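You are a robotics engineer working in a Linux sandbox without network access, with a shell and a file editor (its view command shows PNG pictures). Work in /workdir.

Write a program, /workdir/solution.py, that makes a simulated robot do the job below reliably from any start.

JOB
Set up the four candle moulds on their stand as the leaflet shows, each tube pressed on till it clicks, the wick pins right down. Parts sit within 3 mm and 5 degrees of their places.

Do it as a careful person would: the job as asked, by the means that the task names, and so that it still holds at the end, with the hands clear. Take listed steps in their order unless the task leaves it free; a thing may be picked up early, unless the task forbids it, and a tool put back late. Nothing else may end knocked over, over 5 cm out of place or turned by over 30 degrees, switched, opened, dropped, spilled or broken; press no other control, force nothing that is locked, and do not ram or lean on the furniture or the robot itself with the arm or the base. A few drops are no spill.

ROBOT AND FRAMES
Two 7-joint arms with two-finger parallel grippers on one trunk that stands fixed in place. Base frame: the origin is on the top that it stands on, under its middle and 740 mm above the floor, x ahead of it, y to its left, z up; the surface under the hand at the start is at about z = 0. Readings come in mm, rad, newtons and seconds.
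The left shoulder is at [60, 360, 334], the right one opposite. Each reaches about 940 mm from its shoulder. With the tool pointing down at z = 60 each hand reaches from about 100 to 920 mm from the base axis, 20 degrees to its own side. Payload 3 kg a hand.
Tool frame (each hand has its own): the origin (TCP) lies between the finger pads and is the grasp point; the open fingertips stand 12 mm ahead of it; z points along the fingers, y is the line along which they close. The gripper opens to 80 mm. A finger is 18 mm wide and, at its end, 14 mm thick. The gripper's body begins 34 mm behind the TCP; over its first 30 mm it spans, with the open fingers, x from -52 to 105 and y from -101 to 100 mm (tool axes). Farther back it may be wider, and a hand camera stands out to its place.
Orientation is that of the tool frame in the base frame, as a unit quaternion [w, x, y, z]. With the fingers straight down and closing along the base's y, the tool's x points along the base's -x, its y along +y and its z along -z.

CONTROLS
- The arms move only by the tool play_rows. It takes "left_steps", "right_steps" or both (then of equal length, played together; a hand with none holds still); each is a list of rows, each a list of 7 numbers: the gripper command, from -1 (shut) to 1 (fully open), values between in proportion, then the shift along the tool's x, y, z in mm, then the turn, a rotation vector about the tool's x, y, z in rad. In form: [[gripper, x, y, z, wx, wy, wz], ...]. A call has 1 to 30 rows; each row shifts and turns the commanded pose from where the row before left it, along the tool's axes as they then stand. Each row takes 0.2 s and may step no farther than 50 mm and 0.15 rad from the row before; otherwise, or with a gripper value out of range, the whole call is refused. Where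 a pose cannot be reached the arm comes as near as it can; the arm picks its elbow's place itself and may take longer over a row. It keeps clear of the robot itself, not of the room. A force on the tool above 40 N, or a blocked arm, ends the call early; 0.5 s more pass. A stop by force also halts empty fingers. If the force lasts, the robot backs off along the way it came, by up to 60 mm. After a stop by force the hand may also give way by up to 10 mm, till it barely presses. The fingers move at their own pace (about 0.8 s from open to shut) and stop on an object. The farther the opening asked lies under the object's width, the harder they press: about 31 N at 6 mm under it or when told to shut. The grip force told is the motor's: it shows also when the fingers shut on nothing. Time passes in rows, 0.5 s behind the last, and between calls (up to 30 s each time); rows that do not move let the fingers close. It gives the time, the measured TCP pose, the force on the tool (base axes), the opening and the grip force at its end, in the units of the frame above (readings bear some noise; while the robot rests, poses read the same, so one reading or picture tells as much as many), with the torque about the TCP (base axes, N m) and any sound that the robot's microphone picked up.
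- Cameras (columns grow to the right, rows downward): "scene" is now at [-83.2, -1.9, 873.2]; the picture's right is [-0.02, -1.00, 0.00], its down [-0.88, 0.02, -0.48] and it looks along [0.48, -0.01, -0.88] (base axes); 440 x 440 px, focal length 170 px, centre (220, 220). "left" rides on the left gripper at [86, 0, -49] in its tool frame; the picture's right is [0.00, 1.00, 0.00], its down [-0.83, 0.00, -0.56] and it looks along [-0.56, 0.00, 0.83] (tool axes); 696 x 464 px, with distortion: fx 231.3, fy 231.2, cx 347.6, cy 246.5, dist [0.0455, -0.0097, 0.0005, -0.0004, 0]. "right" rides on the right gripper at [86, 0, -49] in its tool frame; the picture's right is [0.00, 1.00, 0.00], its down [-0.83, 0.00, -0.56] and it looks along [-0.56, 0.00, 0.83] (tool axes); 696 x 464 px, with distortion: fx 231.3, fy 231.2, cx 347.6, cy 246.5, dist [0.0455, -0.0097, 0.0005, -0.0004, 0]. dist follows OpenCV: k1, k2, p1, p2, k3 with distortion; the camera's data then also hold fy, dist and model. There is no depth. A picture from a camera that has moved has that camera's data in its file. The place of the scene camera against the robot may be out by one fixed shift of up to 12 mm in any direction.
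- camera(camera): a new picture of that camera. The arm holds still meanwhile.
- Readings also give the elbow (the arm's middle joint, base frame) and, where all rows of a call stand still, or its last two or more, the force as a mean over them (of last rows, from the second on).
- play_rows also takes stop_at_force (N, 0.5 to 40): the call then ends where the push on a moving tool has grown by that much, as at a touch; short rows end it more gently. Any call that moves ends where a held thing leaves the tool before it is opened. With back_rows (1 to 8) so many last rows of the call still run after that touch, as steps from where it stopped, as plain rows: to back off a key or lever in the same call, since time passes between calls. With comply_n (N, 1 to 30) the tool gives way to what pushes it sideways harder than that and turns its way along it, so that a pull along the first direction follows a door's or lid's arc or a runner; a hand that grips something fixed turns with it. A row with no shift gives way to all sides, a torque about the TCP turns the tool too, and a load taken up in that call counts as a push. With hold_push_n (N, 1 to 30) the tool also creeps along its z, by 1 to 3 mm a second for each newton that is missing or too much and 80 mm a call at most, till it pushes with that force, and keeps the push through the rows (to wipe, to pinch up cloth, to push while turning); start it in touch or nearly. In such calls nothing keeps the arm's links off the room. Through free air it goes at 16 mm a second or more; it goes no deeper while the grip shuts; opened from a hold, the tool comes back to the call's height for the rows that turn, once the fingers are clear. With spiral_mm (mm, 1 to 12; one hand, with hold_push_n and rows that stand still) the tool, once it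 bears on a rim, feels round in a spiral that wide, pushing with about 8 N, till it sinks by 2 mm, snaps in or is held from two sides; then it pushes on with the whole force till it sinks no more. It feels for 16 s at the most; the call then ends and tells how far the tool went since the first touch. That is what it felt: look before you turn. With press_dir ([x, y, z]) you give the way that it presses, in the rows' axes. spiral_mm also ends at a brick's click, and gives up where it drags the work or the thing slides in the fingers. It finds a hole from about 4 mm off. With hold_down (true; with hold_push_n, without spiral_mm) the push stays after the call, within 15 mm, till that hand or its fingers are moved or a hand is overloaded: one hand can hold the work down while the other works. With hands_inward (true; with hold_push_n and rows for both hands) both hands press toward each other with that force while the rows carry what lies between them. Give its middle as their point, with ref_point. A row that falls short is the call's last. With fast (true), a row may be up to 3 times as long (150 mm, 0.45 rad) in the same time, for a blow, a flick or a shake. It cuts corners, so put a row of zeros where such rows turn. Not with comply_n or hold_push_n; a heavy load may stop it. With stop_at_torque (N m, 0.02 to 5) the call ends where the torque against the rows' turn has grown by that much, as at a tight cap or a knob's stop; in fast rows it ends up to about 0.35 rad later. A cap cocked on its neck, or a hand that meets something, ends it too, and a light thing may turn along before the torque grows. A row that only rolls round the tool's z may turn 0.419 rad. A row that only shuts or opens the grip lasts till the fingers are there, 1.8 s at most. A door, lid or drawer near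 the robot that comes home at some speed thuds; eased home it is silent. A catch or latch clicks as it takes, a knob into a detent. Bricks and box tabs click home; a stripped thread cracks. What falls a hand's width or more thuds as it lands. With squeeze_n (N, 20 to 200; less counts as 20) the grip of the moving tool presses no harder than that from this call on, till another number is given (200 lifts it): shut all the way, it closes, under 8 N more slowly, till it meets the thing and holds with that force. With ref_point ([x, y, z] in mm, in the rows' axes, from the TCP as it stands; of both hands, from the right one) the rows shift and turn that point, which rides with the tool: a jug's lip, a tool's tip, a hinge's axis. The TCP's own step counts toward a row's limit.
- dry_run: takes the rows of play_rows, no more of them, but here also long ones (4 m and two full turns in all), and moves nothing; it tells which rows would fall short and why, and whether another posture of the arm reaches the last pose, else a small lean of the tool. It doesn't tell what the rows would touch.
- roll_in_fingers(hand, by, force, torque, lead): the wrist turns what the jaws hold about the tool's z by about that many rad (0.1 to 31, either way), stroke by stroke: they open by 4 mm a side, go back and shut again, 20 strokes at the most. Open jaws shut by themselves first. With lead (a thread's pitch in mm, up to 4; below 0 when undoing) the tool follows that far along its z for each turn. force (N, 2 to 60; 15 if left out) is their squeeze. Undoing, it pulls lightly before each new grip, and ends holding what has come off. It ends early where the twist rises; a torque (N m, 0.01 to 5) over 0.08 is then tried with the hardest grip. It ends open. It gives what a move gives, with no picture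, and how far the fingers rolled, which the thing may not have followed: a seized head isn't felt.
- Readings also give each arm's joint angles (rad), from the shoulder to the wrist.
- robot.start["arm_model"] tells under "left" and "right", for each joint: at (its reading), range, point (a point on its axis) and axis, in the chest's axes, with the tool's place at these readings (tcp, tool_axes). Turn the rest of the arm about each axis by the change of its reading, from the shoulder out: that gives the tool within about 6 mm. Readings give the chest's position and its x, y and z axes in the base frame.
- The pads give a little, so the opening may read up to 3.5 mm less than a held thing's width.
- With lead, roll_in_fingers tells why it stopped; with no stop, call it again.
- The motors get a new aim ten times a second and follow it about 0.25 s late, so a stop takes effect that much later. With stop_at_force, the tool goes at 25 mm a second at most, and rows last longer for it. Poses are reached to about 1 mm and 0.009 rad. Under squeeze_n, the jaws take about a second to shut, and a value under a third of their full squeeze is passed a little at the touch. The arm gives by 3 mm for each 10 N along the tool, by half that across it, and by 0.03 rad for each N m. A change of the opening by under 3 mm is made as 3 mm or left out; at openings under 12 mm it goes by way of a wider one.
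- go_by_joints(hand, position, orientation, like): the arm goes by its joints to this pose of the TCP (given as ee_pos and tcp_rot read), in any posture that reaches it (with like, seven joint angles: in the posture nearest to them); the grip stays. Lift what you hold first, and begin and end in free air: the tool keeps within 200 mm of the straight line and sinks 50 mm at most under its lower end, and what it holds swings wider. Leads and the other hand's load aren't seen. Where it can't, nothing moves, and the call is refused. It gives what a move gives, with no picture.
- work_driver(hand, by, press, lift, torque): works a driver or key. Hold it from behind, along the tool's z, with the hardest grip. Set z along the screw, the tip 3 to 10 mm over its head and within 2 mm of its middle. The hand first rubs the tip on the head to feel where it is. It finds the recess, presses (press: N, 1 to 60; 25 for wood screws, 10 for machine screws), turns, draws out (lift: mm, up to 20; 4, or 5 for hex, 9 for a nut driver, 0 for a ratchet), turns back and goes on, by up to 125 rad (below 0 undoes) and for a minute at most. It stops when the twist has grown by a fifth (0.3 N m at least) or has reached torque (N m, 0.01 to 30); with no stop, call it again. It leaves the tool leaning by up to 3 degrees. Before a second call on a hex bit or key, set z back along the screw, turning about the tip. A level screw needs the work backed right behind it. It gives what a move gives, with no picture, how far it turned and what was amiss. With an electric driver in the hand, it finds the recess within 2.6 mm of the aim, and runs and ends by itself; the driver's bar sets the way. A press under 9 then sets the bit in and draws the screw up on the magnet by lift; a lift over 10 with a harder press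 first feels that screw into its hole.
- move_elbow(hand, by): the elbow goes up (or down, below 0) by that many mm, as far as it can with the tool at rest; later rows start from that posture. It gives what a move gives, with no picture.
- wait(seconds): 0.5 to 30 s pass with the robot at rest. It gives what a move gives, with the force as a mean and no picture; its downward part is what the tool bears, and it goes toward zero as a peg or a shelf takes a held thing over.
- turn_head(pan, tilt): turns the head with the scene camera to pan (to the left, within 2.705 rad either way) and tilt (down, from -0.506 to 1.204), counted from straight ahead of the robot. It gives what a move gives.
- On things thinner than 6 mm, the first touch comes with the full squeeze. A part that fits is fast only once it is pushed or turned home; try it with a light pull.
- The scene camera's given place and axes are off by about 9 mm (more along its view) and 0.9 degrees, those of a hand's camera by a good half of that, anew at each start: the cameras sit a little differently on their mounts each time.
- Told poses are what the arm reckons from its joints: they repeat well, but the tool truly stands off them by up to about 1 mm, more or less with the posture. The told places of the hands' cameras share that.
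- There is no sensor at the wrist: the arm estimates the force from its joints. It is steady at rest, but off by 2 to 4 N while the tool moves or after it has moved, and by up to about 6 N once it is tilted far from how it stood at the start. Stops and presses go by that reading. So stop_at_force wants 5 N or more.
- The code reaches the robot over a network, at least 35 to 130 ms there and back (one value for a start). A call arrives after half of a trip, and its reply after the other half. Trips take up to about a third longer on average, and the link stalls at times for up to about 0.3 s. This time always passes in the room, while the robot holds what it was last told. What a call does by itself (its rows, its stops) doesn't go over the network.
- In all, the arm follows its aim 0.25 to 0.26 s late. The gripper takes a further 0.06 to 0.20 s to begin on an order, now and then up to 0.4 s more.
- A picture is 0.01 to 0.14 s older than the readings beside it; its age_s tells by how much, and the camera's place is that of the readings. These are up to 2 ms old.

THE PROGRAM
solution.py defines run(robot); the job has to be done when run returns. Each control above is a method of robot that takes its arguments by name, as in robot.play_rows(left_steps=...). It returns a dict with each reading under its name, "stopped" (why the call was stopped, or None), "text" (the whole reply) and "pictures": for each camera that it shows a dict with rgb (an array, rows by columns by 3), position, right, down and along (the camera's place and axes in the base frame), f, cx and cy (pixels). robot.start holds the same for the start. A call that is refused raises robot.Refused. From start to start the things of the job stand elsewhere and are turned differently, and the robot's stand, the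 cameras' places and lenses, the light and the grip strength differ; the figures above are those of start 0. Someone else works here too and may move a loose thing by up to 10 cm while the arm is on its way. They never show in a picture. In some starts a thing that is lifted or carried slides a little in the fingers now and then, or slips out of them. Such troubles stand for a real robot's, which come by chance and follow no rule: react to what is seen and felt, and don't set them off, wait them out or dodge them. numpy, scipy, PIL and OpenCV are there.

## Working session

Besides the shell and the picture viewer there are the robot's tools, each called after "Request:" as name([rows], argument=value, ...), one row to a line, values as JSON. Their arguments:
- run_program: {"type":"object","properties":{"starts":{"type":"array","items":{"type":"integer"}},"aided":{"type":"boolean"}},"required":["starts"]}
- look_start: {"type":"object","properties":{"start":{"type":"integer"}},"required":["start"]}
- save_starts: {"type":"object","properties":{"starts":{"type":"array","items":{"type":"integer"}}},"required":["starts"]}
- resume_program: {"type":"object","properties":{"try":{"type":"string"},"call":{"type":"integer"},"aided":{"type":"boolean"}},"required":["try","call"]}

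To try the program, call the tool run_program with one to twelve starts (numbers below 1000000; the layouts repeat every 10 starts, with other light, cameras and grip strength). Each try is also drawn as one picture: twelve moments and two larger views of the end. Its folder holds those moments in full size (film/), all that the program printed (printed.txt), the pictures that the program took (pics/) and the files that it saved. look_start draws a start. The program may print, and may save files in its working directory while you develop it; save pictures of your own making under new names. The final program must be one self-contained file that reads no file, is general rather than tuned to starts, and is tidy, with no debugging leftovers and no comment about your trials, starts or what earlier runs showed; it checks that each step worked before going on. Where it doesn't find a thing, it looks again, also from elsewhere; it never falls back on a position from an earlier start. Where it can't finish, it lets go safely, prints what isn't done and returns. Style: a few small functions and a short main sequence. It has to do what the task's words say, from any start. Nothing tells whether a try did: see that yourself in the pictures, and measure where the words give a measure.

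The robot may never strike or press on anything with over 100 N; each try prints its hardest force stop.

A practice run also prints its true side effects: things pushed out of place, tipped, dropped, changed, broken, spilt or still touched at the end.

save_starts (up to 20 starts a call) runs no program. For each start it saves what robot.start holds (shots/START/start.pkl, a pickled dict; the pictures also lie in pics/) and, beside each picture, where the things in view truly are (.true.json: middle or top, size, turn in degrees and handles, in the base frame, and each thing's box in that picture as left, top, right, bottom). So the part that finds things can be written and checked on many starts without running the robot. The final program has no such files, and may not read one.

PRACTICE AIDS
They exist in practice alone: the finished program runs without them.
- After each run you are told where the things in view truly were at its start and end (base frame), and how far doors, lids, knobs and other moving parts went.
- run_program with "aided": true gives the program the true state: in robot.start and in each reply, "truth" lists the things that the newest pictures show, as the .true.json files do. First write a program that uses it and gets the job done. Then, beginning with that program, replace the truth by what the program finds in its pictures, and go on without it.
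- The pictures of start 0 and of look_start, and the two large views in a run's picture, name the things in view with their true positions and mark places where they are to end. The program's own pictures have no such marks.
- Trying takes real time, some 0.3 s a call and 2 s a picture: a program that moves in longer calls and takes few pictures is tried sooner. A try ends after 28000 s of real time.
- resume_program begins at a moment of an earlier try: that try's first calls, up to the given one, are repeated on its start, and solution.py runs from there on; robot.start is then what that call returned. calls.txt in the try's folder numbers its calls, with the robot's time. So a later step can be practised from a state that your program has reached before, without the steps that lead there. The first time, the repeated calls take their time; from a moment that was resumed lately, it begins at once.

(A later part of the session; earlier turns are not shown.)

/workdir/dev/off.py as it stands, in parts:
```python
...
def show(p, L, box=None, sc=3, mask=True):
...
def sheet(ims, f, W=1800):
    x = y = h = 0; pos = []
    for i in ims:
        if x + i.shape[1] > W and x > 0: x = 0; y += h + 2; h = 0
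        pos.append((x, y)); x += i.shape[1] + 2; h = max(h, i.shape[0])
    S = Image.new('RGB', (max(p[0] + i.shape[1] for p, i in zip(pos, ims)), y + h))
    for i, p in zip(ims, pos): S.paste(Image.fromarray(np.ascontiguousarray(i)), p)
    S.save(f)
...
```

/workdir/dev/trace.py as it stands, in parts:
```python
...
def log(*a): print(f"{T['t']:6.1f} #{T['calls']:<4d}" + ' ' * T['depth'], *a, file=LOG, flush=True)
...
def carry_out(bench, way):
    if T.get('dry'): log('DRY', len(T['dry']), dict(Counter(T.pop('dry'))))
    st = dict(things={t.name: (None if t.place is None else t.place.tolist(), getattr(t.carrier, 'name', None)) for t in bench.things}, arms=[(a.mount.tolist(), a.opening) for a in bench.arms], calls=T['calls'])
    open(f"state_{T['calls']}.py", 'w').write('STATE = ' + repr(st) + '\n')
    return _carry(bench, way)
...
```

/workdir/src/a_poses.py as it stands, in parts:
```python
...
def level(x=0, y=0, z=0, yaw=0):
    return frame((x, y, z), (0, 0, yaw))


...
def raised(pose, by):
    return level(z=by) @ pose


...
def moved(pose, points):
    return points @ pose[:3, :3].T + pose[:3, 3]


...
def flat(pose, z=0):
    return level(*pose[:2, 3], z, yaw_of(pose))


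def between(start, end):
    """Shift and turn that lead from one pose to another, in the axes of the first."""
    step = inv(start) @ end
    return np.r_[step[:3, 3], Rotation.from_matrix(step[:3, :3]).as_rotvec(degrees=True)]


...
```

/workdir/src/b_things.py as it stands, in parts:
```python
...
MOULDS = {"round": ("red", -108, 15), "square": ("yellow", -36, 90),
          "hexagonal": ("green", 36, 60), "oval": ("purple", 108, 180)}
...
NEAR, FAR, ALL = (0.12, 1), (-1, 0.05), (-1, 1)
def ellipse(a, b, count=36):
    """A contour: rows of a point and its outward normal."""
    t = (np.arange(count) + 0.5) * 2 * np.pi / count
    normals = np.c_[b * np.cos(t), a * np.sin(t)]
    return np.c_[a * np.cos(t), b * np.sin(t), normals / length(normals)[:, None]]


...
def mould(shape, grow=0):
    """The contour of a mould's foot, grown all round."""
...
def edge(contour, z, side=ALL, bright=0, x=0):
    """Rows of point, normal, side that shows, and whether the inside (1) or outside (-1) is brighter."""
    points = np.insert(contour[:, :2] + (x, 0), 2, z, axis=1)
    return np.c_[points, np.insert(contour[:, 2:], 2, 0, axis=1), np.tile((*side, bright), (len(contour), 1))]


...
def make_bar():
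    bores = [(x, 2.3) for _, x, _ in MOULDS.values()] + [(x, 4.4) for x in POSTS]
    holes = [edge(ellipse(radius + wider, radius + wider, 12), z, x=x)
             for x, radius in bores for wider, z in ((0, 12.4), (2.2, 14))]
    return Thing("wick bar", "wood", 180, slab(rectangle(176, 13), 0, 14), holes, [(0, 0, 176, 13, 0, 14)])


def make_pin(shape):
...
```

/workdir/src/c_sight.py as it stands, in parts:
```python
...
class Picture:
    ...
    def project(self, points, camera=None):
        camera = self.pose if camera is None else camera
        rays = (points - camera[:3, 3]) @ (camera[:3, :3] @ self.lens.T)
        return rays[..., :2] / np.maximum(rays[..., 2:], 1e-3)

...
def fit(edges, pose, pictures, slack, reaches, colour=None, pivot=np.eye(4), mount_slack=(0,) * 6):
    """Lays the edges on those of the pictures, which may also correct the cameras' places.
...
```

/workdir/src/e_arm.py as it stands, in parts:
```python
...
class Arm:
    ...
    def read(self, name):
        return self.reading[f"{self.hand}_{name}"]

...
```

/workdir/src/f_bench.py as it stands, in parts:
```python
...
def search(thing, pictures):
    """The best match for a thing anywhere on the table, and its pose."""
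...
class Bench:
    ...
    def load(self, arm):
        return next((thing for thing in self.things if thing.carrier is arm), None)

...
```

```bash
cd /workdir && cat src/h_moves.py src/z_main.py; cat dev/trace.py
```

```text
# ---------------------------------------------------------------- handling

HOVER = 40           # the height over a grasp from which the hand takes its last look
TOUCH, FIRM = 8, 34  # N


def locate(bench, thing, picture):
    """Takes a close look at a thing on the table, and follows what else has moved."""
    if thing not in bench.update([picture]):
        raise NotDone(f"the {thing.name} was not seen")
    thing.put(match(thing, thing.pose, [picture])[1])


def locate_stand(bench, picture):
    """Takes a close look at the stand, past the parts on it."""
    stand, picture = bench.stand, copy.copy(picture)
    picture.clear = picture.clear.copy()
    for part in bench.things:
        if part.carrier is stand:
            picture.hide(moved(part.pose, part.edges[part.edges[:, 2] < 30, :3]))
    pose, agreement = fit(stand.edges, flat(stand.pose), [picture], (2, 2, 1, 0.15, 0.15, 1), (5, 3, 2))
    if agreement < SURE:
        raise NotDone("the stand was not seen")
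    stand.put(pose)


def grab(grasp, pose):
    """Goes down over the part at a pose, shuts the fingers on it and lifts it a little."""
    arm, part = grasp.arm, grasp.part
    arm.go(pose @ grasp.tool, stop_at_force=10)
    if not 0.7 * grasp.width < arm.grip(0) < grasp.width + 4:
        raise NotDone(f"the {part.name} was not gripped")
    part.put(arm.pose @ inv(grasp.tool), arm)
    arm.go(raised(arm.pose, 45 if part.kind == "pin" else 20), step=10)


def take(bench, way):
    """Picks a part up and gives the pose that it had, unless things have moved since the way was planned."""
    arm, part, tool = way.grasp.arm, way.grasp.part, way.grasp.tool
    planned, like = bench.solids(), inv(part.pose) @ way.start
    arm.grip(way.grasp.width + PLAY)
    bench.travel(arm, way.start @ tool, least=look_height(part))
    for _ in range(2):
        locate(bench, part.carrier or part, arm.snap())
        if length((bench.solids() - planned)[:, :2]).max() > 6:
            return None
        arm.go(raised(part.pose @ like @ tool, HOVER))
    origin = part.pose @ like
    grab(way.grasp, origin)
    return origin


def weigh_up(part, picture):
    """Sees how a part sits in the fingers, in which it may have slid or tipped."""
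    tool, poses = inv(part.place), [raised(part.pose, slide) for slide in (0, -4, -8, 4)]
    if part.kind == "pin":
        tip, rest = part.edges[part.edges[:, 2] == 0], part.edges[part.edges[:, 2] > 0]
        pose, _ = best(fit(rest, pose, [picture], (0.2, 1, 3, 1, 0, 0), (5, 3, 2), pivot=tool) for pose in poses)
        pose, _ = fit(tip, pose, [picture], (0, 0, 0, 0, 10, 0), (14, 5, 2), pivot=tool)
    else:
        pose, _ = best(refine(part, pose, [picture], (2, 1, 1, 0.5, 2, 1.5), 12, pivot=tool) for pose in poses)
    part.put(pose, part.carrier)
    picture.hide(moved(pose, part.edges[:, :3]))


def seat_of(bench, part, picture):
    """The part's seat as a close picture shows it; a pin's is found by the holes of the bar."""
    if part.kind == "pin":
        bar, _ = fit(bench.bar.edges, flat(bench.bar.pose, SEATS["bar"]), [picture], (1, 2, 0, 0, 0, 0.5), (4, 3, 2))
        seat = bar @ inv(bench.bar.seat) @ part.seat
    else:
        locate_stand(bench, picture)
        seat = bench.stand.pose @ part.seat
    return flat(seat, seat[2, 3])


def aim(bench, part, like):
    """The tool's pose at which the part in its fingers is in its seat."""
    picture = part.carrier.snap()
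    weigh_up(part, picture)
    return seat_of(bench, part, picture) @ like @ inv(part.place)


def lower(arm, goal):
    """Goes down till it touches; tells how far above the goal that is."""
    arm.move(raised(goal, -7), step=5, stop_at_force=TOUCH)
    return arm.pose[2, 3] - goal[2, 3]


def feel(arm):
    """Feels round for the opening, pushing lightly downward."""
    arm.stay(hold_push_n=TOUCH, spiral_mm=4, press_dir=(-arm.pose[2, :3]).tolist())


def press(arm):
    """Presses down harder and harder till it clicks; tells whether it did."""
    start = arm.pose
    for _ in range(16):
        if arm.clicked or arm.read("force")[2] > FIRM:
            break
        arm.play(arm.rows([arm.pose, raised(arm.pose, -1.5)]))
    arm.play(arm.rows([arm.pose, raised(arm.pose, 0.3 * max(arm.read("force")[2] - 3, 0))]))
    return arm.clicked


def insert(bench, way):
    """Carries the part in hand to the stand and lets it down into its seat."""
    arm, part = way.grasp.arm, way.grasp.part
    depth, like = DEPTHS[part.kind], inv(bench.stand.pose @ part.seat) @ way.goal
    nearly, goal = min(depth - 2, 6), way.goal @ inv(part.place)
    # A bar would hide the stand, and a pin's tip shows best against the plain wood between two holes.
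    aside = {"bar": (0, 90, 0), "pin": (-36 * np.sign(part.seat[0, 3]), 0, 0)}.get(part.kind, (0, 0, 0))
    lookout = level(*bench.stand.pose[:3, :3] @ aside)
    bench.travel(arm, lookout @ goal, least=goal[2, 3] + depth + 22)
    for _ in range(4):
        goal = aim(bench, part, like)
        arm.go(lookout @ raised(goal, depth + 12))
        goal = aim(bench, part, like)
        arm.go(raised(goal, depth + 12))
        arm.clicked = False
        if lower(arm, goal) > nearly and part.kind != "pin":
            feel(arm)
            lower(arm, at_height(arm.pose, goal[2, 3]))
        if arm.pose[2, 3] - goal[2, 3] < nearly and (part.kind != "tube" or press(arm)):
            return
        arm.go(at_height(arm.pose, goal[2, 3] + depth + 22), step=20)
        arm.go(lookout @ arm.pose)
    raise NotDone(f"the {part.name} did not go in")


def release(grasp):
    """Opens the fingers and goes up; gives the pose at which the part was let go."""
    arm, part = grasp.arm, grasp.part
    pose = part.pose
    arm.grip(grasp.width + PLAY)
    part.put(flat(pose))
    arm.go(raised(arm.pose, HOVER + 10))
    return pose


def set_down(bench, grasp, pose):
    arm, part = grasp.arm, grasp.part
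    bench.travel(arm, pose @ inv(part.place), least=TIPS[part.kind] + 60)
    weigh_up(part, arm.snap())
    arm.go(raised(pose @ inv(part.place), 50 if part.kind == "pin" else 15))
    lower(arm, pose @ inv(part.place))
    release(grasp)


def seated(bench, part, picture):
    """Whether the part shows in its seat."""
    seat = seat_of(bench, part, picture)
    edges = part.edges[part.edges[:, 2] > (120 if part.kind == "pin" else 5)]
    slack = (0.5, 0.5, 3, 0, 0, 0) if part.kind == "pin" else (1, 1, 3, 1, 1, 2)
    pose, agreement = fit(edges, seat, [picture], slack, (6, 3, 2))
    return agreement > SURE and length(moved(pose, edges[:, :3]) - moved(seat, edges[:, :3])).max() < 4


def carry_out(bench, way):
    grasp, part = way.grasp, way.grasp.part
    origin = take(bench, way)
    if origin is None:
        return
    try:
        if way.aside:
            return set_down(bench, grasp, way.goal)
        insert(bench, way)
    except NotDone:
        if part.carrier is grasp.arm and grasp.arm.holding():
            set_down(bench, grasp, origin)
        raise
    release(grasp)
    part.put(bench.stand.pose @ part.seat, bench.stand)
    seated(bench, part, grasp.arm.snap())


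# ---------------------------------------------------------------- the job

def recover(bench):
    for arm in bench.arms:
        part = bench.load(arm)
        if part and arm.holding():
            raise NotDone(f"the {part.name} is in hand")
        if part:
            print("LOST", part.name, part.pose[:3, 3].round())
            part.put(None)
            if part.kind == 'pin': part.carrier, part.place = bench.block, level(BLOCK_HOLES[bench.pins.index(part)], 0, 6)
        arm.grip(arm.read("width") + 10)
    bench.survey()
    for thing in bench.things:
        if thing.pose is None:
            raise NotDone(f"the {thing.name} was not found")


def work(bench, parts, coming=()):
    """Moves the parts to their seats, in any order; if others are coming first, only out of their way."""
    troubles = 0
    for _ in range(3 * len(parts) + 3):
        left = [part for part in parts if part.carrier is not bench.stand]
        if not left:
            return
        way = next(filter(None, (plan(bench, part, coming) for part in left)), None)
        if way is None:
            raise NotDone(f"there is no way to move the {left[0].name}")
        if coming and not way.aside:
            return
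        try:
            carry_out(bench, way)
        except NotDone as trouble:
            print(f"Looking again: {trouble}.")
            bench.failures[way.grasp.key] += 1
            recover(bench)
            troubles += 1
            if troubles > 3:
                break
    raise NotDone("too many tries")


def run(robot):
    bench = Bench(robot)
    try:
        bench.survey()
        work(bench, bench.feet)
        work(bench, [bench.bar], coming=bench.tubes)
        for parts in (bench.tubes, [bench.bar], bench.pins):
            work(bench, parts)
        for arm in bench.arms:
            bench.park(arm)
    except NotDone as trouble:
        print(f"Not done: {trouble}.")




# ---- development tracer
import re, pickle, sys, functools, traceback, time
np.set_printoptions(precision=1, suppress=True, linewidth=200)
LOG = open('log.txt', 'w'); T = dict(t=0, depth=0, n=0, truth=None, calls=0, bench=None)
def log(*a): print(f"{T['t']:6.1f} #{T['calls']:<4d}" + ' ' * T['depth'], *a, file=LOG, flush=True)
def brief(x):
    if isinstance(x, Thing): return x.name
    if isinstance(x, Arm): return x.hand
    if isinstance(x, Way):
        G = x.grasp; g = between(downward(), level(yaw=-yaw_of(G.tool)) @ G.tool)
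        return f'<{G.part.name} {G.arm.hand} cost {x.cost:.0f} lean {-g[4]:.0f} shift {G.tool[0,3]:.0f} askew {yaw_of(G.tool):.0f} {brief(x.start @ G.tool)} -> {brief(x.goal @ G.tool)}{" ASIDE" * x.aside}>'
    if isinstance(x, np.ndarray) and x.shape == (4, 4): return f'{x[:3, 3]}@{yaw_of(x):.1f}'
    if isinstance(x, (float, np.floating)): return f'{x:.2f}'
    if isinstance(x, (tuple, list)): return '(' + ', '.join(brief(v) for v in x[:6]) + ')'
    if isinstance(x, (Bench, Picture)): return ''
    return str(x)[:60]
def traced(f, args=True, skip=False):
    @functools.wraps(f)
    def g(*a, **k):
        if not skip: log(f.__name__, *(map(brief, a) if args else ()))
        T['depth'] += 1
        try: r = f(*a, **k)
        except Exception as e:
            T['depth'] -= 1
            if not getattr(e, 'told', 0): log('RAISED in', f.__name__, repr(e)); e.told = 1
            raise
        T['depth'] -= 1
        if r is not None: log(f.__name__, *(map(brief, a) if skip and args else ()), '=>', brief(r))
        return r
    return g
ELB = open('elbow.txt', 'w')
class Spy:
    def __init__(self, robot): self.robot, self.start, self.Refused = robot, robot.start, robot.Refused
    def __getattr__(self, name):
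        def call(*a, **k):
            r = getattr(self.robot, name)(*a, **k); T['calls'] += 1; T['t'] = r.get('time_s', T['t'])
            if 'left the tool' in str(r.get('stopped')): log('LOSS', round(T['t'] - T.get('gt', 0), 1), 's after grip at', T.get('gp'), 'truth', [(t['name'], t['centre'], t['tilt']) for t in r.get('truth') or [] if t['tilt'] > 3])
            if name == 'camera': T['shot'] = r['pictures'][k['camera']]; T['truth'] = r.get('truth')
            if 'left_elbow' in r:
                h = k.get('hand') or ('left' if 'left_steps' in k else 'right'); T['ey'] = max(T.get('ey', 0), r['left_elbow'][1], -r['right_elbow'][1])
                print(T['calls'], name, h, r[h + '_ee_pos'], r[h + '_elbow'], r[h + '_joint angles'], file=ELB, flush=True)
            odd = [l for l in r['text'].split('\n') if l and not l.startswith(('left', 'right', 'chest', 'head', 'time', 'stops so'))]
            if name == 'dry_run':
                if 'fall short' in r['text']: T.setdefault('dry', []).append(r['text'][0] + re.search(r'row (\d+)', r['text'])[1] + ('O' if 'other arm' in r['text'] else 'B' if "s body" in r['text'] else 'R'))
            elif name != 'camera' and (odd or T.get('loud')):
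                h = 'left' if 'left_steps' in k else 'right'
                log('~', r[h + '_ee_pos'], r[h + '_force'], r[h + '_width'], *[o.split('(the readings')[0].split('; the commanded')[0].replace('the force on the tool changed by as much as was asked', 'touch') for o in odd])
            return r
        return call
_snap = Arm.snap
def snap(self):
    p = _snap(self); d = dict(T['shot']); b = T['bench']
    d.update(truth=T['truth'], cam=self.hand, tool=self.pose, width=self.read('width'), mount=self.mount, poses={t.name: t.pose for t in b.things}, carriers={t.name: brief(t.carrier) for t in b.things})
    tag = sys._getframe(1).f_code.co_name; pickle.dump(d, open(f"p{T['n']:03d}_{self.hand}_{tag}.pkl", 'wb')); T['n'] += 1
    return p
Arm.snap = snap
FITS = open('fits.pkl', 'wb')
def spy_fit(f0):
    def g(x, pose, pictures, *a, **k):
        r = f0(x, pose, pictures, *a, **k); f = sys._getframe(1); who = f.f_code.co_name
        if who not in ('match', 'calibrate', '<genexpr>', 'refine', 'weigh_up') or (who == 'match' and sys._getframe(2).f_code.co_name == 'locate'):
            th = x if isinstance(x, Thing) else (T['bench'].bar if who == 'seat_of' else None) or f.f_locals.get('stand') or f.f_locals.get('thing') or f.f_locals.get('part'); name = th.name.replace('stand', 'candle mould stand') if th else ''
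            tr = [(t['centre'], t['yaw'], t['tilt'], t['foot_top_z'][0]) for t in T['truth'] or [] if t['name'] == name or (name.endswith('pin') and t['name'] == 'wick pin' and length(np.array(t['centre'][:2]) - r[0][:2, 3]) < 15)]
            log(f"fit{T['n'] - 1}", who, th and th.name, between(pose, r[0]), f'agree {r[1]:.2f}', brief(r[0]), *tr)
            pickle.dump((T['n'] - 1, name, getattr(x, 'edges', x), r[0]), FITS); FITS.flush()
        return r
    return g
fit, refine = spy_fit(fit), spy_fit(refine)
_weigh = weigh_up
def weigh_up(part, picture):
    q = part.pose; _weigh(part, picture); r = part.pose
    tr = [(t['centre'][:2], t['foot_top_z'][0], t['yaw'], t['tilt']) for t in T['truth'] or [] if t['name'] == part.name or (part.kind == 'pin' and t['name'] == 'wick pin' and length(np.array(t['centre'][:2]) - r[:2, 3]) < 20)]
    log(f"fit{T['n'] - 1} weigh", between(q, r), brief(r), *tr); pickle.dump((T['n'] - 1, part.name, part.edges, r), FITS); FITS.flush()
_go = Arm.go
def go(self, goal, **k):
    try: _go(self, goal, **k)
    except NotDone: log('GO FAILED', self.hand, brief(goal), between(goal, self.pose), self.read('joint angles'), self.read('force'), [l for l in self.reading['text'].split('\n') if 'reach' in l]); raise
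    if sys._getframe(1).f_code.co_name == 'settle': T.setdefault('miss', []).append(between(goal, self.pose))
Arm.go = go
_init = Bench.__init__
def init(self, robot): _init(self, robot); T['bench'] = self
Bench.__init__ = init
_put = Thing.put
def put(self, pose, carrier=None):
    if sys._getframe(1).f_code.co_name == 'update' and self.pose is not None: log('MOVED', self.name, brief(self.pose), '->', brief(pose))
    _put(self, pose, carrier)
Thing.put = put
_press = press
def press(*a):
    T['loud'] = 0
    try: return _press(*a)
    finally: T['loud'] = 0
for name in ('carry_out', 'recover'): globals()[name] = traced(globals()[name])
for name in ('lower', 'seated', 'press'): globals()[name] = traced(globals()[name], False, True)
_grip = Arm.grip
def grip(self, o):
    w = _grip(self, o)
    if o == 0: T['gt'], T['gp'] = T['t'], self.read('ee_pos')
    return w
Arm.grip = grip
Arm.untwist = traced(Arm.untwist)
Arm.grip = traced(Arm.grip, skip=True)
Bench.survey = traced(Bench.survey)
_carry = carry_out
def carry_out(bench, way):
    if T.get('dry'): log('DRY', len(T['dry']), dict(Counter(T.pop('dry'))))
    st = dict(things={t.name: (None if t.place is None else t.place.tolist(), getattr(t.carrier, 'name', None)) for t in bench.things}, arms=[(a.mount.tolist(), a.opening) for a in bench.arms], calls=T['calls'])
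    open(f"state_{T['calls']}.py", 'w').write('STATE = ' + repr(st) + '\n')
    return _carry(bench, way)
_survey = Bench.survey
def survey(self):
    st = globals().pop('STATE', None)
    if st is None: return _survey(self)
    by = {t.name: t for t in self.things}; T['calls'] = st['calls']
    for k, (place, c) in st['things'].items(): by[k].place, by[k].carrier = None if place is None else np.array(place), by.get(c)
    for a, (m, o) in zip(self.arms, st['arms']): a.mount, a.opening = np.array(m), o
Bench.survey = survey
_run = run
def run(robot):
    try: _run(Spy(robot))
    except Exception: log(traceback.format_exc()); print(traceback.format_exc()[-600:])
    log('END', time.process_time(), 'elbow y', T.get('ey'))
```

```bash
cd /workdir && ls dev runs | head -120 && cat dev/off.py dev/sum.py dev/t8.py dev/drop.py dev/ed.py
```

```text
dev:
ba.py
chk.py
col.py
crop.py
drop.py
ed.py
elb.py
elb2.py
fk.py
g1.py
g2.py
g3.py
g4.py
g5.py
g6.py
geo.py
layouts.pkl
lib0.py
mont.py
mounts.pkl
off.py
p1.py
p2.py
re1.py
reg.py
see.py
sum.py
t1.py
t10.py
t2.py
t3.py
t4.py
t5.py
t6.py
t7.py
t8.py
t9.py
t_phys.py
t_survey.py
top.py
trace.py
x1.pkl
x2.pkl

runs:
002_start1
003_start0
004_start0
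005_start0
006_start0
007_start0
007_start1
007_start11
007_start16
007_start2
007_start3
007_start4
007_start5
007_start6
007_start7
007_start8
007_start9
008_start0
009_start1
009_start9
010_start1
011_start1
011_start2
011_start9
012_start9
013_start1
013_start2
013_start4
014_start1
014_start2
014_start4
015_start1
015_start2
015_start4
015_start7
016_start1
016_start2
016_start4
016_start7
017_start0
017_start2
017_start3
017_start5
017_start6
017_start7
017_start8
017_start9
018_start8
019_start8
020_start100
020_start101
020_start102
020_start103
020_start104
020_start105
020_start106
020_start107
020_start108
020_start109
import glob, pickle, time, sys
from PIL import Image
import os
exec(''.join(open(f).read() for f in sorted(glob.glob('/workdir/src/*.py'))))
np.set_printoptions(precision=2, suppress=True, linewidth=170)
def load(f, mount=None):
    d = pickle.load(open(f, 'rb'))
    p = Picture(d, d.get('mount', np.eye(4)) if mount is None else mount); p.d = d; p.name = f.split('/')[-1]
    for c in fingers(d['width']): p.hide(moved(d['tool'], c))
    return p
def truth_of(pics):
    out = {}
    for p in pics:
        for t in p.d['truth'] or []: out[t['name'].replace('candle mould ', '')] = t
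    return out
def terr(pose, t, sym=180):
    return np.r_[pose[:2, 3] - t['centre'][:2], (yaw_of(pose) - t['yaw'] + sym / 2) % sym - sym / 2]
def show(p, L, box=None, sc=3, mask=True):
    im = (cv2.cvtColor(p.lab, cv2.COLOR_Lab2RGB) * 255).clip(0, 255).astype(np.uint8)
    if mask: im[p.clear == 0] //= 2
    uv = np.concatenate([p.project(moved(M, E[p.facing(E, M), :3])) for E, M in L] + [np.zeros((0, 2))])
    if box is None:
        ok = uv[(uv > 0).all(1) & (uv < (696, 464)).all(1)]
        if not len(ok): ok = np.array([[340, 230.]])
        lo = np.clip(ok.min(0) - 14, 0, [680, 450]).astype(int); hi = np.clip(ok.max(0) + 14, lo + 10, [696, 464]).astype(int); box = (*lo, *hi)
    im = cv2.resize(im[box[1]:box[3], box[0]:box[2]], None, fx=sc, fy=sc, interpolation=cv2.INTER_CUBIC)
    for u in uv:
        q = (u - box[:2] + .5) * sc - .5
        if abs(q).max() < 1e4: cv2.circle(im, (int(round(q[0])), int(round(q[1]))), 1 if sc > 1.5 else 0, (0, 255, 255), -1)
    return im[::-1, ::-1]
def sheet(ims, f, W=1800):
    x = y = h = 0; pos = []
    for i in ims:
        if x + i.shape[1] > W and x > 0: x = 0; y += h + 2; h = 0
        pos.append((x, y)); x += i.shape[1] + 2; h = max(h, i.shape[0])
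    S = Image.new('RGB', (max(p[0] + i.shape[1] for p, i in zip(pos, ims)), y + h))
    for i, p in zip(ims, pos): S.paste(Image.fromarray(np.ascontiguousarray(i)), p)
    S.save(f)
STARTS = (0, 1, 2, 3, 4, 5, 6, 7, 8, 9, 11, 16)
import glob, re, sys, pickle, numpy as np
for d in sorted(sum((glob.glob(f'/workdir/runs/{g}') for g in sys.argv[1:]), [])):
    L = open(d + '/log.txt').read().split('\n'); cur = ''; ev = []
    for l in L:
        m = re.search(r'carry_out +<(\w\w\w)\S* (?:mould.s )?(\w)\w+ (\w).*?( ASIDE)?>$', l)
        if m: cur = m[1] + m[2]; ev.append(' ' + cur + m[3].upper() + ('>' if m[4] else ''))
        elif 'since the first touch' in l: ev.append('@')
        elif 'seated => False' in l: ev.append('!S')
        elif 'press => False' in l: ev.append('!P')
        elif 'untwist' in l: ev.append('U')
        elif '~' in l and 'left the tool' in l: ev.append('SLIP')
        elif 'MOVED' in l: ev.append('m')
        elif 'RAISED' in l: ev.append('#')
        elif (m := re.search(r'lower => (\d\d+)', l)) and 'p' == cur[-1]: ev.append('!' + m[1])
    ag = [float(m[1]) for l in L if (m := re.search(r'(?:locate_stand|seated|match|seat_of) .*agree (\S+)', l))]
    last = {}; pins = {}
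    for f in sorted(glob.glob(d + '/p*.pkl')):
        p = pickle.load(open(f, 'rb'))
        for t in p['truth'] or []:
            if t['name'] == 'wick pin':
                for k in [k for k in pins if np.hypot(k[0] - t['centre'][0], k[1] - t['centre'][1]) < 20]: del pins[k]
                pins[tuple(t['centre'][:2])] = t['foot_top_z'][0]
            else: last[t['name']] = t
    msg = ''
    if last:
        s = last['candle mould stand']; c = complex(*s['centre'][:2]); r = np.exp(1j * np.radians(s['yaw'])); worst = 0
        for sh, x in (('round', -108), ('square', -36), ('hexagonal', 36), ('oval', 108)):
            for k, z in (('foot', 11), ('tube', 27)):
                t = last[f'{sh} {k}']; worst = max(worst, abs(complex(*t['centre'][:2]) - c - r * x))
                if t['foot_top_z'][0] != z or t['tilt'] > 1: msg += f" {sh} {k} z{t['foot_top_z'][0]} t{t['tilt']}"
            zs = [z for k, z in pins.items() if abs(complex(*k) - c - r * x) < 4]
            if zs != [13]: msg += f' {sh} pin {zs}'
        if last['wick bar']['foot_top_z'][0] != 122: msg += ' bar'
        msg = f'worst {worst:.1f}' + msg
    e = L[-2].split()
    print(d.split('/')[-1][4:], ''.join(ev), '|', f'minag {min(ag, default=0):.2f}', msg, 'cpu', e[3][:4] if len(e) > 3 else e, 'elb', e[-1])
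exec(open('/workdir/dev/off.py').read())
class Rb: start = {}
for d in sorted(sum((glob.glob(f'runs/{g}') for g in sys.argv[1:]), [])):
    pics = [load(f, np.eye(4)) for f in sorted(glob.glob(f'{d}/p*survey.pkl'))[:10]]
    b = Bench(Rb); t0 = time.time(); T = truth_of(pics)
    for arm, own in zip(b.arms, (pics[:5], pics[5:])): calibrate(arm, b.stand, own)
    out = []
    for t in b.things[1:12]:
        s, P = search(t, pics); tr = T.get(t.name)
        e = terr(P, tr, t.turn) if P is not None and tr else [99] * 3
        out.append(f'{s:.2f}/{length(e[:2]):.0f}')
    print(d[5:], *out, '| ag', *[f'{fit(b.stand.edges, b.stand.pose, o, ON_TABLE, (2,))[1]:.2f}' for o in (pics[:5], pics[5:])], f'{time.time() - t0:.0f}s', flush=True)

def drop(bench, part, up, dx=0, dy=0):
    way = plan(bench, part); arm = way.grasp.arm
    log('DROP', brief(way)); take(bench, way)
    arm.go(raised(arm.pose, up))
    poses = [level(dx * t, dy * t) @ arm.pose for t in np.linspace(0, 1, 5)]
    rows = arm.rows(poses)
    arm.play(rows); arm.grip(40); arm.robot.wait(seconds=3)
    part.put(level(900, 900)); arm.snap()
    log('TRUTH', [(t['name'], t['centre'], t['yaw'], t['tilt']) for t in T['truth'] if t['tilt'] > 3 or t['name'] == part.name])
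def job(robot):
    bench = Bench(robot); bench.survey()
    drop(bench, bench.pins[0], 70, 0, 0)
    drop(bench, bench.pins[1], 100, -60, -40)
    drop(bench, bench.pins[2], 100, -120, -100)
    drop(bench, bench.pins[3], 100, -20, -30)
    for arm in bench.arms: bench.park(arm)
    for arm in bench.arms:
        for x, y, z, yaw in VIEWS:
            arm.go(at_height(arm.pose, max(z, arm.pose[2, 3])))
            arm.sweep(level(x, y * arm.side, z, yaw * arm.side) @ downward()); arm.snap()
        bench.park(arm)
_run = job
def sub(f, a, b, n=1):
    f = '/workdir/' + f; s = open(f).read(); assert a in s, (f, a); open(f, 'w').write(s.replace(a, b, n))
def between_(f, a, b, new):
    f = '/workdir/' + f; s = open(f).read(); i = s.index(a); j = s.index(b, i + 1) if b else len(s); open(f, 'w').write(s[:i] + new + s[j:])
```

View /workdir/start0/pics/000_scene.png

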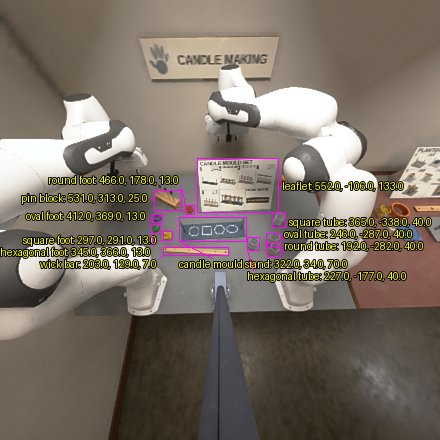

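```bash
cd /workdir && python dev/sum.py '020_*' | cut -c1-230; python - <<'E'
import glob,re,collections,numpy as np
A=collections.defaultdict(list); Lw=collections.defaultdict(list)
for f in glob.glob('/workdir/runs/020*/log.txt')+glob.glob('/workdir/runs/017*/log.txt'):
    cur=''
    for l in open(f):
        m=re.search(r"carry_out +<\S+ (?:mould.s )?(\w+)",l)
        if m: cur=m[1]
        m=re.search(r'fit\d+ seated .*?\[(.*?)\] agree (\S+)',l)
        if m and '020' in f: A[cur].append((float(m[2]),*map(float,m[1].split())))
        m=re.search(r'lower => (\S+)',l)
        if m: Lw[cur].append(float(m[1]))
np.set_printoptions(precision=2,suppress=True,linewidth=200)
for k,v in A.items():
    v=np.array(v); print(k,len(v),'agree',np.sort(v[:,0])[:6],'max dev',abs(v[:,1:]).max(0))
for k,v in Lw.items(): print(k,len(v),np.percentile(v,[0,5,25,50,75,90,95,100]))
E
```

```text
start100  roufL squfRm squfRSLIP#m squfR>mm squfRm squfR!S hexfL ovafL wicbR> routL squtR@@@@# squtR@@@@# squtL@@@@# squtR@@@@# | minag 0.29 worst 404.1 round pin [] square foot z11.0 t180 square tube z0.0 t0 square pin [] hexagon
start101  roufL squfR hexfL ovafL> ovafL routL squtRm squtR hextL# hextL ovatR wicbR@ roupL squpL hexpL ovapL | minag 0.30 worst 2.2 cpu 57.3 elb 457.9
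start102  roufR squfR@ hexfL ovafR> ovafL routL squtR hextL ovatR wicbR@ roupR squpL hexpL ovapL!10 | minag 0.42 worst 1.8 bar cpu 55.2 elb 461.9
start103  roufR squfR> squfR hexfL ovafR> ovafL wicbL> routL squtL hextL ovatR wicbL@ roupL squpL hexpL ovapL | minag 0.54 worst 1.4 cpu 79.7 elb 456.1
start104  roufR squfR hexfL ovafR> ovafL wicbR> routL squtR hextL ovatR@ wicbR@ roupL squpL hexpL ovapL | minag 0.45 worst 0.8 cpu 93.0 elb 462.9
start105  roufR squfR hexfL ovafL> ovafL> ovafL wicbR> | minag 0.63 worst 455.3 round tube z0.0 t0 round pin [] square tube z0.0 t0 square pin [] hexagonal tube z0.0 t0 hexagonal pin [] oval tube z0.0 t0 oval pin [] bar cpu 63.2 e
start106  roufR squfR hexfR ovafR> ovafR wicbL># | minag 0.57 worst 413.1 round tube z0.0 t0 round pin [] square tube z0.0 t0 square pin [] hexagonal tube z0.0 t0 hexagonal pin [] oval tube z0.0 t0 oval pin [] bar cpu 45.9 elb 435
start107  roufR squfR> squfR hexfL ovafL> ovafL routL squtL hextL ovatL wicbR@ roupR squpL hexpL!11# hexpL!117!114!116!115!42# hexpL hexpL!121!119!117!117!47# hexpR# | minag 0.52 worst 1.2 hexagonal pin [] oval pin [] bar cpu 69.1
start108  roufR squfRm squfR squfRSLIP# squfR hexfL ovafR> ovafLU routL squtL hextL ovatL wicbR roupL squpL hexpL ovapL | minag 0.45 worst 1.5 cpu 62.8 elb 450.0
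start109  roufR squfR@ hexfL ovafR> ovafL routL squtL hextL ovatR wicbL@ roupL squpL!13 hexpL ovapL | minag 0.35 worst 1.8 bar cpu 53.3 elb 468.9
foot 40 agree [0.35 0.75 0.78 0.79 0.8  0.8 ] max dev [0.6 1.9 2.2 0.6 0.5 0.9]
tube 29 agree [0.73 0.78 0.8  0.8  0.81 0.86] max dev [1.1 0.7 0.7 0.4 0.4 0.7]
bar 7 agree [0.75 0.85 0.87 0.87 0.87 0.93] max dev [1.4 0.8 1.8 0.3 0.3 0.3]
pin 26 agree [0.5  0.5  0.5  0.53 0.53 0.56] max dev [0.2 0.7 3.8 0.  0.  0. ]
foot 98 [-6.53 -0.84 -0.33 -0.01  0.31  1.39  1.97  4.62]
tube 102 [-6.64  0.09  1.23  1.69  9.61 10.24 10.48 10.83]
bar 32 [-2.07 -1.88 -1.44 -0.99 14.14 15.67 16.21 16.59]
pin 86 [ -3.32  -2.14  -0.92   0.12   7.72  81.08 117.6  126.12]
```

```bash
cd /workdir && ls runs/020_start102 | head -5; ls runs/020_start102 | grep -v '^p[0-9]\|^state'; grep -h "seated.*pin" runs/020_start10[1-9]/log.txt | grep agree | cut -c1-200; python - <<'E'
import glob,pickle
for s in (102,107,109):
    z=[]
    for f in sorted(glob.glob(f'/workdir/runs/020_start{s}/p*.pkl'))[-22:]:
        p=pickle.load(open(f,'rb'))
        for t in p['truth'] or []:
            if t['name']=='wick bar': z.append((t['foot_top_z'][0],t['tilt']))
    print(s,z)
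E
```

```text
calls.txt
elbow.txt
film
film.png
fits.pkl
calls.txt
elbow.txt
film
film.png
fits.pkl
log.txt
pics
printed.txt
solution.py
 630.4 #517    fit79 seated round mould's pin [-0.1 -0.4 -3.3  0.   0.  -0. ] agree 0.53 [314.7 146.5   9.7]@-97.4 ([315.0, 147.0, 84.0], -98.0, 0, 13.0)
 659.2 #541    fit84 seated square mould's pin [-0.1 -0.5 -3.1  0.   0.   0. ] agree 0.56 [304.8  75.7   9.9]@-97.4 ([306.0, 75.0, 83.0], -97.0, 1, 13.0)
 688.5 #567    fit89 seated hexagonal mould's pin [-0.1 -0.6 -3.8  0.   0.  -0. ] agree 0.56 [295.3   4.6   9.2]@-97.4 ([296.0, 5.0, 84.0], -98.0, 0, 13.0)
 719.2 #593    fit94 seated oval mould's pin [-0.1  0.3 -3.3  0.   0.   0. ] agree 0.56 [287.3 -67.7   9.7]@-97.6 ([288.0, -68.0, 83.0], -98.0, 0, 13.0)
 477.4 #398    fit62 seated round mould's pin [ 0.1  0.4 -1.7  0.   0.  -0. ] agree 0.67 [300.5 133.4  11.3]@-86.7 ([302.0, 133.0, 84.0], -87.0, 1, 13.0)
 512.7 #427    fit67 seated square mould's pin [-0.1  0.4 -2.1  0.   0.  -0. ] agree 0.58 [306.4  62.2  10.9]@-86.7 ([306.0, 61.0, 84.0], -87.0, 0, 13.0)
 538.7 #451    fit72 seated hexagonal mould's pin [-0.1  0.3 -2.4  0.   0.  -0. ] agree 0.61 [310.4 -10.2  10.6]@-86.7 ([310.0, -11.0, 84.0], -87.0, 0, 13.0)
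 589.7 #491    fit81 seated oval mould's pin [-0.1  0.3 -2.   0.   0.   0. ] agree 0.61 [314.7 -81.9  11. ]@-86.5 ([314.0, -83.0, 84.0], -89.0, 1, 13.0)
 539.7 #424    fit68 seated round mould's pin [-0.1 -0.2 -2.9  0.   0.   0. ] agree 0.58 [285.4 112.3  10.1]@-84.4 ([284.0, 112.0, 84.0], -58.0, 0, 13.0)
 568.0 #448    fit73 seated square mould's pin [-0.1  0.3 -2.   0.   0.   0. ] agree 0.58 [292.9  40.9  11. ]@-84.4 ([292.0, 40.0, 84.0], -86.0, 0, 13.0)
 599.5 #474    fit78 seated hexagonal mould's pin [-0.2  0.1 -2.2  0.   0.   0. ] agree 0.69 [298.8 -31.   10.8]@-84.6 ([298.0, -31.0, 84.0], -84.0, 0, 13.0)
 644.2 #507    fit85 seated oval mould's pin [-0.1 -0.5 -2.8  0.   0.   0. ] agree 0.64 [ 304.7 -102.9   10.2]@-84.4 ([305.0, -103.0, 83.0], -115.0, 1, 13.0)
 597.3 #497    fit65 seated round mould's pin [ 0.   0.6 -3.3  0.   0.   0. ] agree 0.56 [295.5 156.7   9.7]@-91.5 ([295.0, 157.0, 83.0], -92.0, 1, 13.0)
 627.1 #521    fit70 seated square mould's pin [ 0.   0.7 -3.4  0.   0.  -0. ] agree 0.56 [293.8  85.    9.6]@-91.5 ([294.0, 86.0, 84.0], -92.0, 0, 13.0)
 658.9 #547    fit75 seated hexagonal mould's pin [-0.   0.1 -2.4  0.   0.  -0. ] agree 0.56 [291.2  13.4  10.6]@-91.6 ([291.0, 14.0, 84.0], -92.0, 0, 13.0)
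 693.8 #573    fit80 seated oval mould's pin [ 0.  -0.1 -3.3  0.   0.  -0. ] agree 0.56 [288.  -58.2   9.7]@-91.8 ([288.0, -58.0, 84.0], -91.0, 0, 13.0)
 488.1 #389    fit65 seated round mould's pin [ 0.   0.3 -1.5  0.   0.   0. ] agree 0.56 [336.9 129.3  11.5]@-93.7 ([338.0, 129.0, 84.0], -94.0, 1, 13.0)
 526.4 #419    fit70 seated square mould's pin [-0.1  0.5 -2.9  0.   0.  -0. ] agree 0.61 [334.2  57.3  10.1]@-93.9 ([334.0, 57.0, 83.0], -93.0, 1, 13.0)
 637.3 #502    fit77 seated round mould's pin [ 0.  -0.  -2.9  0.   0.   0. ] agree 0.56 [297.6 159.1  10.1]@-91.7 ([298.0, 159.0, 83.0], -92.0, 1, 13.0)
 677.5 #534    fit84 seated square mould's pin [-0.   0.2 -3.4  0.   0.  -0. ] agree 0.53 [295.6  87.2   9.6]@-91.8 ([295.0, 88.0, 84.0], -92.0, 0, 13.0)
 707.6 #560    fit89 seated hexagonal mould's pin [-0.   0.4 -3.1  0.   0.   0. ] agree 0.50 [293.5  15.6   9.9]@-91.8 ([293.0, 17.0, 84.0], -115.0, 0, 13.0)
 739.1 #586    fit94 seated oval mould's pin [-0.1 -0.2 -2.4  0.   0.   0. ] agree 0.64 [290.6 -56.4  10.6]@-91.8 ([290.0, -56.0, 84.0], -91.0, 0, 13.0)
 478.2 #377    fit62 seated round mould's pin [-0.1  0.  -3.2  0.   0.  -0. ] agree 0.50 [305.8 123.8   9.8]@-80.3 ([305.0, 125.0, 83.0], -80.0, 0, 13.0)
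 519.0 #408    fit69 seated square mould's pin [-0.1  0.3 -3.   0.   0.  -0. ] agree 0.56 [318.6  53.3  10. ]@-80.3 ([318.0, 53.0, 83.0], -58.0, 1, 13.0)
 548.3 #432    fit74 seated hexagonal mould's pin [-0.1 -0.2 -2.8  0.   0.   0. ] agree 0.61 [330.1 -17.6  10.2]@-80.2 ([330.0, -17.0, 84.0], -55.0, 0, 13.0)
 580.0 #458    fit79 seated oval mould's pin [-0.1 -0.4 -2.9  0.   0.  -0. ] agree 0.50 [342.7 -88.6  10.1]@-80.3 ([342.0, -89.0, 83.0], -80.0, 1, 13.0)
102 [(122.0, 0), (122.0, 0), (122.0, 0), (122.0, 0), (122.0, 0), (122.0, 0), (122.0, 0), (122.0, 0), (122.0, 0), (122.0, 0), (122.0, 0), (122.0, 0), (122.0, 0), (122.0, 0), (122.0, 0), (122.0, 0), (122.0, 0), (122.0, 0), (122.0, 0), (122.0, 1), (122.0, 1), (121.0, 2)]
107 [(121.0, 2), (121.0, 2), (121.0, 2), (121.0, 2), (121.0, 2), (121.0, 2), (121.0, 2), (121.0, 2), (121.0, 2), (121.0, 2), (121.0, 2), (121.0, 2), (121.0, 2), (121.0, 2), (121.0, 2), (121.0, 2), (121.0, 2), (121.0, 2), (121.0, 2), (121.0, 2), (121.0, 2), (121.0, 2)]
109 [(122.0, 0), (122.0, 0), (122.0, 0), (122.0, 0), (121.0, 2), (121.0, 2), (121.0, 2), (121.0, 2), (121.0, 2), (122.0, 1), (122.0, 1), (121.0, 2), (121.0, 2), (121.0, 2), (121.0, 2), (121.0, 2), (121.0, 2), (121.0, 2), (121.0, 2), (121.0, 2), (121.0, 2), (121.0, 1)]
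```

```bash
cd /workdir && cat > /tmp/a.py <<'E'
exec(open('/workdir/dev/off.py').read())
ims=[]
pin=make_pin('round')
for r,n in (('020_start103',62),('020_start103',72),('020_start109',69),('020_start102',89)):
    p=load(glob.glob(f'runs/{r}/p{n:03d}*')[0])
    names=[k for k in p.d['poses'] if k.endswith('pin') and p.d['carriers'][k]=='stand']
    bar,_=fit(make_bar().edges, flat(p.d['poses']['wick bar'],122),[p],(1,2,0,0,0,.5),(4,3,2))
    x=MOULDS[names[-1].split()[0]][1]
    P=bar@level(x,0,13-122); E=pin.edges[pin.edges[:,2]>120]
    ims+= [show(p,[(E,P)],sc=7)]
    uv=p.project(moved(P,E[:,:3])); lo=(uv.min(0)-14).astype(int); hi=(uv.max(0)+14).astype(int)
    im=show(p,[],box=(*lo,*hi),sc=7); ims.append((255*(im/255)**0.5).astype(np.uint8))
sheet(ims,'v/a.png',1700)
E
python /tmp/a.py
```

```text
Traceback (most recent call last):
  File "/tmp/a.py", line 8, in <module>
    x=MOULDS[names[-1].split()[0]][1]
             ~~~~~^^^^
IndexError: list index out of range
```

View /workdir/v/a.png

```text
The path /workdir/v/a.png does not exist. Please provide a valid path.
```

```bash
cd /workdir && ls runs/020_start103 | grep '^p06\|^p07' | tr '\n' ' '; sed -i "s/glob.glob(f'runs\/{r}\/p{n:03d}\*')\[0\]/glob.glob(f'runs\/{r}\/p{n:03d}*')[0]/; s/p.d\['carriers'\]\[k\]=='stand'/p.d['carriers'][k]!='pin block'/" /tmp/a.py; python - <<'E'
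import pickle,glob
for f in glob.glob('/workdir/runs/020_start103/p062*'): print(f,pickle.load(open(f,'rb'))['carriers'])
E
```

```text
p060_left_take.pkl p061_left_aim.pkl p062_left_aim.pkl p063_left_carry_out.pkl p064_left_take.pkl p065_left_take.pkl p066_left_aim.pkl p067_left_aim.pkl p068_left_carry_out.pkl p069_left_take.pkl p070_left_take.pkl p071_left_aim.pkl p072_left_aim.pkl p073_left_carry_out.pkl p074_left_take.pkl p075_left_take.pkl p076_left_aim.pkl p077_left_aim.pkl p078_left_carry_out.pkl p079_left_take.pkl /workdir/runs/020_start103/p062_left_aim.pkl {'stand': 'None', 'leaflet': 'None', 'pin block': 'None', 'wick bar': 'left', 'round foot': 'stand', 'square foot': 'stand', 'hexagonal foot': 'stand', 'oval foot': 'stand', 'round tube': 'stand', 'square tube': 'stand', 'hexagonal tube': 'stand', 'oval tube': 'stand', "round mould's pin": 'pin block', "square mould's pin": 'pin block', "hexagonal mould's pin": 'pin block', "oval mould's pin": 'pin block'}
```

```bash
cd /workdir && sed -i "s/for r,n in .*/for r,n in (('020_start103',-1),('020_start104',-2),('020_start109',-1),('020_start102',-3)):/; s/p=load(glob.*/p=load(sorted(glob.glob(f'runs\/{r}\/p*carry_out.pkl'))[n])/; s/!='pin block'/=='stand'/" /tmp/a.py && python /tmp/a.py
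```

```text
(no output)
```

View /workdir/v/a.png

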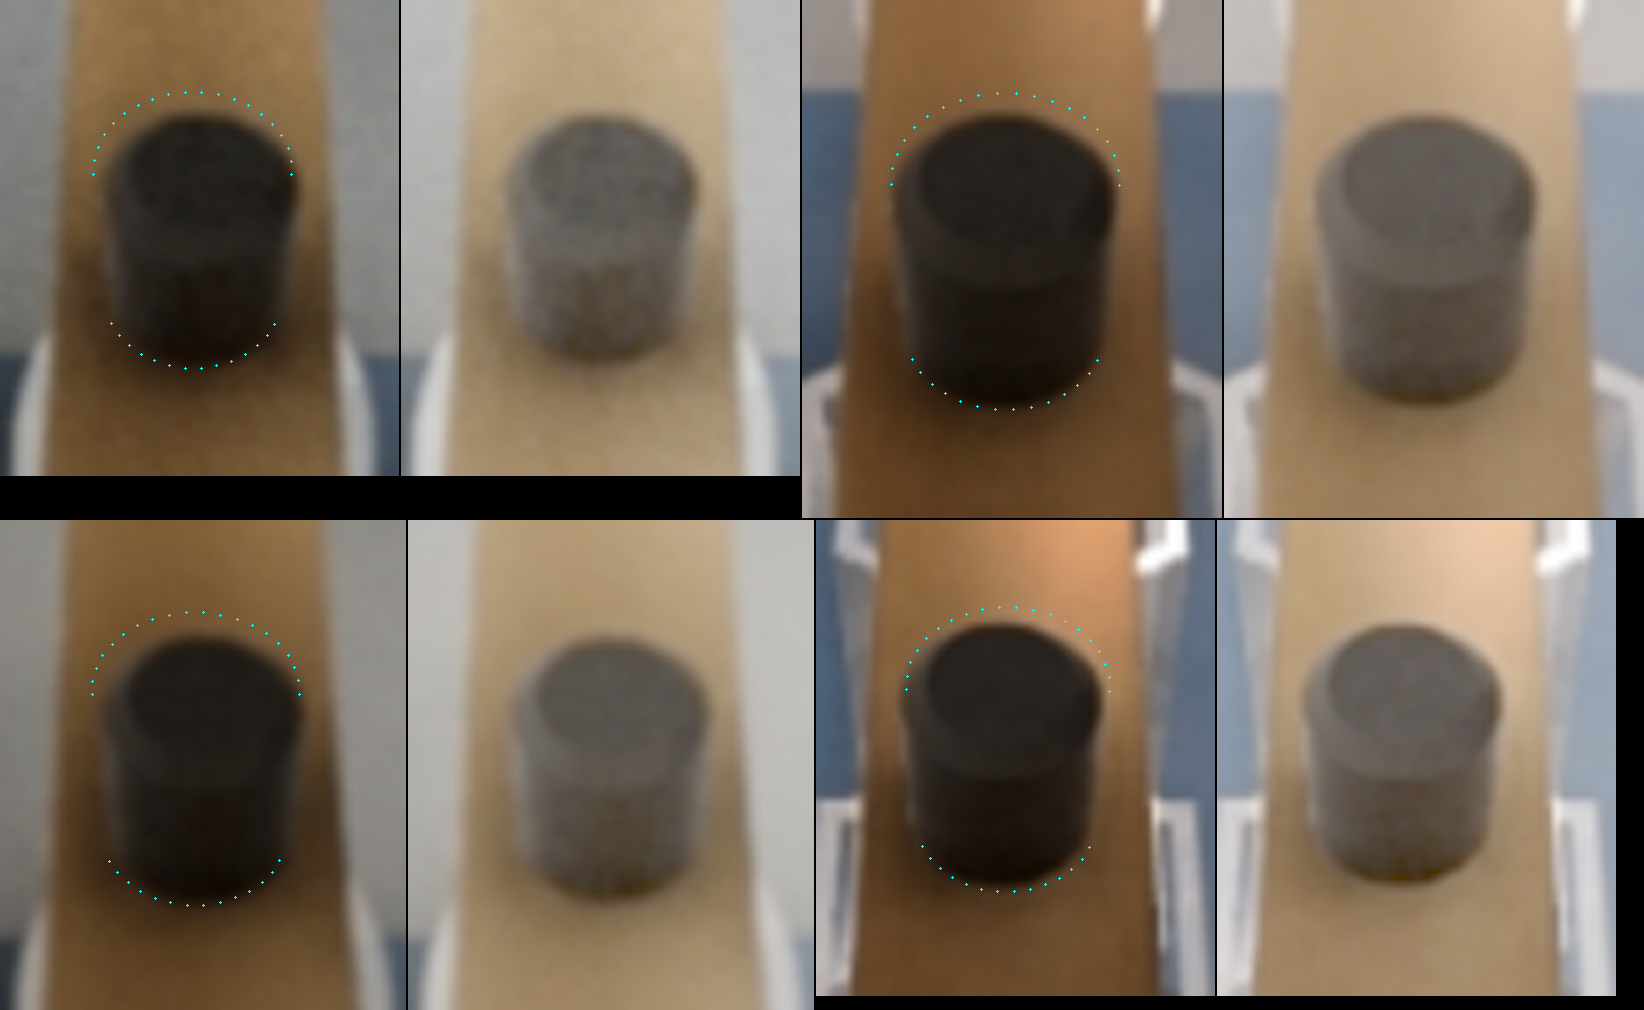

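```bash
cd /workdir && cat > /tmp/a.py <<'E'
exec(open('/workdir/dev/off.py').read())
D=[]
for r in (101,102,103,104,108,109):
  for f in sorted(glob.glob(f'runs/020_start{r}/p*carry_out.pkl'))[-4:]:
    p=load(f)
    names=[k for k in p.d['poses'] if k.endswith('pin') and p.d['carriers'][k]=='stand']
    bar,a=fit(make_bar().edges, flat(p.d['poses']['wick bar'],122),[p],(1,2,0,0,0,.5),(4,3,2))
    D.append((p,bar@level(MOULDS[names[-1].split()[0]][1],0,13-122),a))
print('bar',np.sort([d[2] for d in D]))
for rb,zb,rt,zt in ((8,123,6,141),(7.5,123,6,141),(7.5,123,6,142),(8,124,6,142),(7,123,6,141),(7,123,6,142)):
    E=np.vstack([edge(ellipse(rb,rb),zb,NEAR),edge(ellipse(7.7,7.7),zt-2,(-0.3,0.12)),edge(ellipse(rt,rt),zt,(-1,-0.3))]); E[:,8]=-1
    R=[]
    for p,P,_ in D:
        Q,a=fit(E,P,[p],(.5,.5,3,0,0,0),(6,3,2)); R.append([a,*between(P,Q)[:3], fit(E,raised(P,10),[p],(.5,.5,3,0,0,0),(6,3,2))[1]])
    R=np.array(R); print(rb,zb,rt,zt,'min',R.min(0),'mean',R.mean(0),'max',R.max(0))
E
python /tmp/a.py
```

```text
bar [0.3  0.35 0.42 0.45 0.45 0.5  0.52 0.54 0.57 0.57 0.64 0.65 0.66 0.66 0.67 0.67 0.67 0.72 0.73 0.73 0.74 0.74 0.79 0.8 ]
8 123 6 141 min [ 0.83 -0.22 -0.55 -1.4   0.03] mean [ 0.9   0.06  0.02 -0.34  0.12] max [0.94 0.21 0.59 0.68 0.22]
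7.5 123 6 141 min [ 0.58 -0.31 -0.61 -1.32  0.  ] mean [ 0.87 -0.19 -0.   -0.27  0.09] max [1.   0.05 0.5  0.74 0.17]
7.5 123 6 142 min [ 0.78 -0.27 -0.61 -2.3   0.  ] mean [ 0.91  0.03  0.   -1.28  0.1 ] max [ 0.97  0.17  0.61 -0.26  0.17]
8 124 6 142 min [ 0.83 -0.2  -0.55 -2.36  0.06] mean [ 0.9   0.03  0.02 -1.29  0.12] max [ 0.94  0.18  0.6  -0.27  0.22]
7 123 6 141 min [ 0.42 -0.3  -0.59 -1.35  0.  ] mean [ 0.64 -0.21  0.02 -0.27  0.08] max [0.94 0.2  0.5  0.84 0.17]
7 123 6 142 min [ 0.47 -0.38 -0.59 -2.3   0.  ] mean [ 0.87 -0.2   0.01 -1.23  0.08] max [ 1.    0.01  0.5  -0.2   0.17]
```

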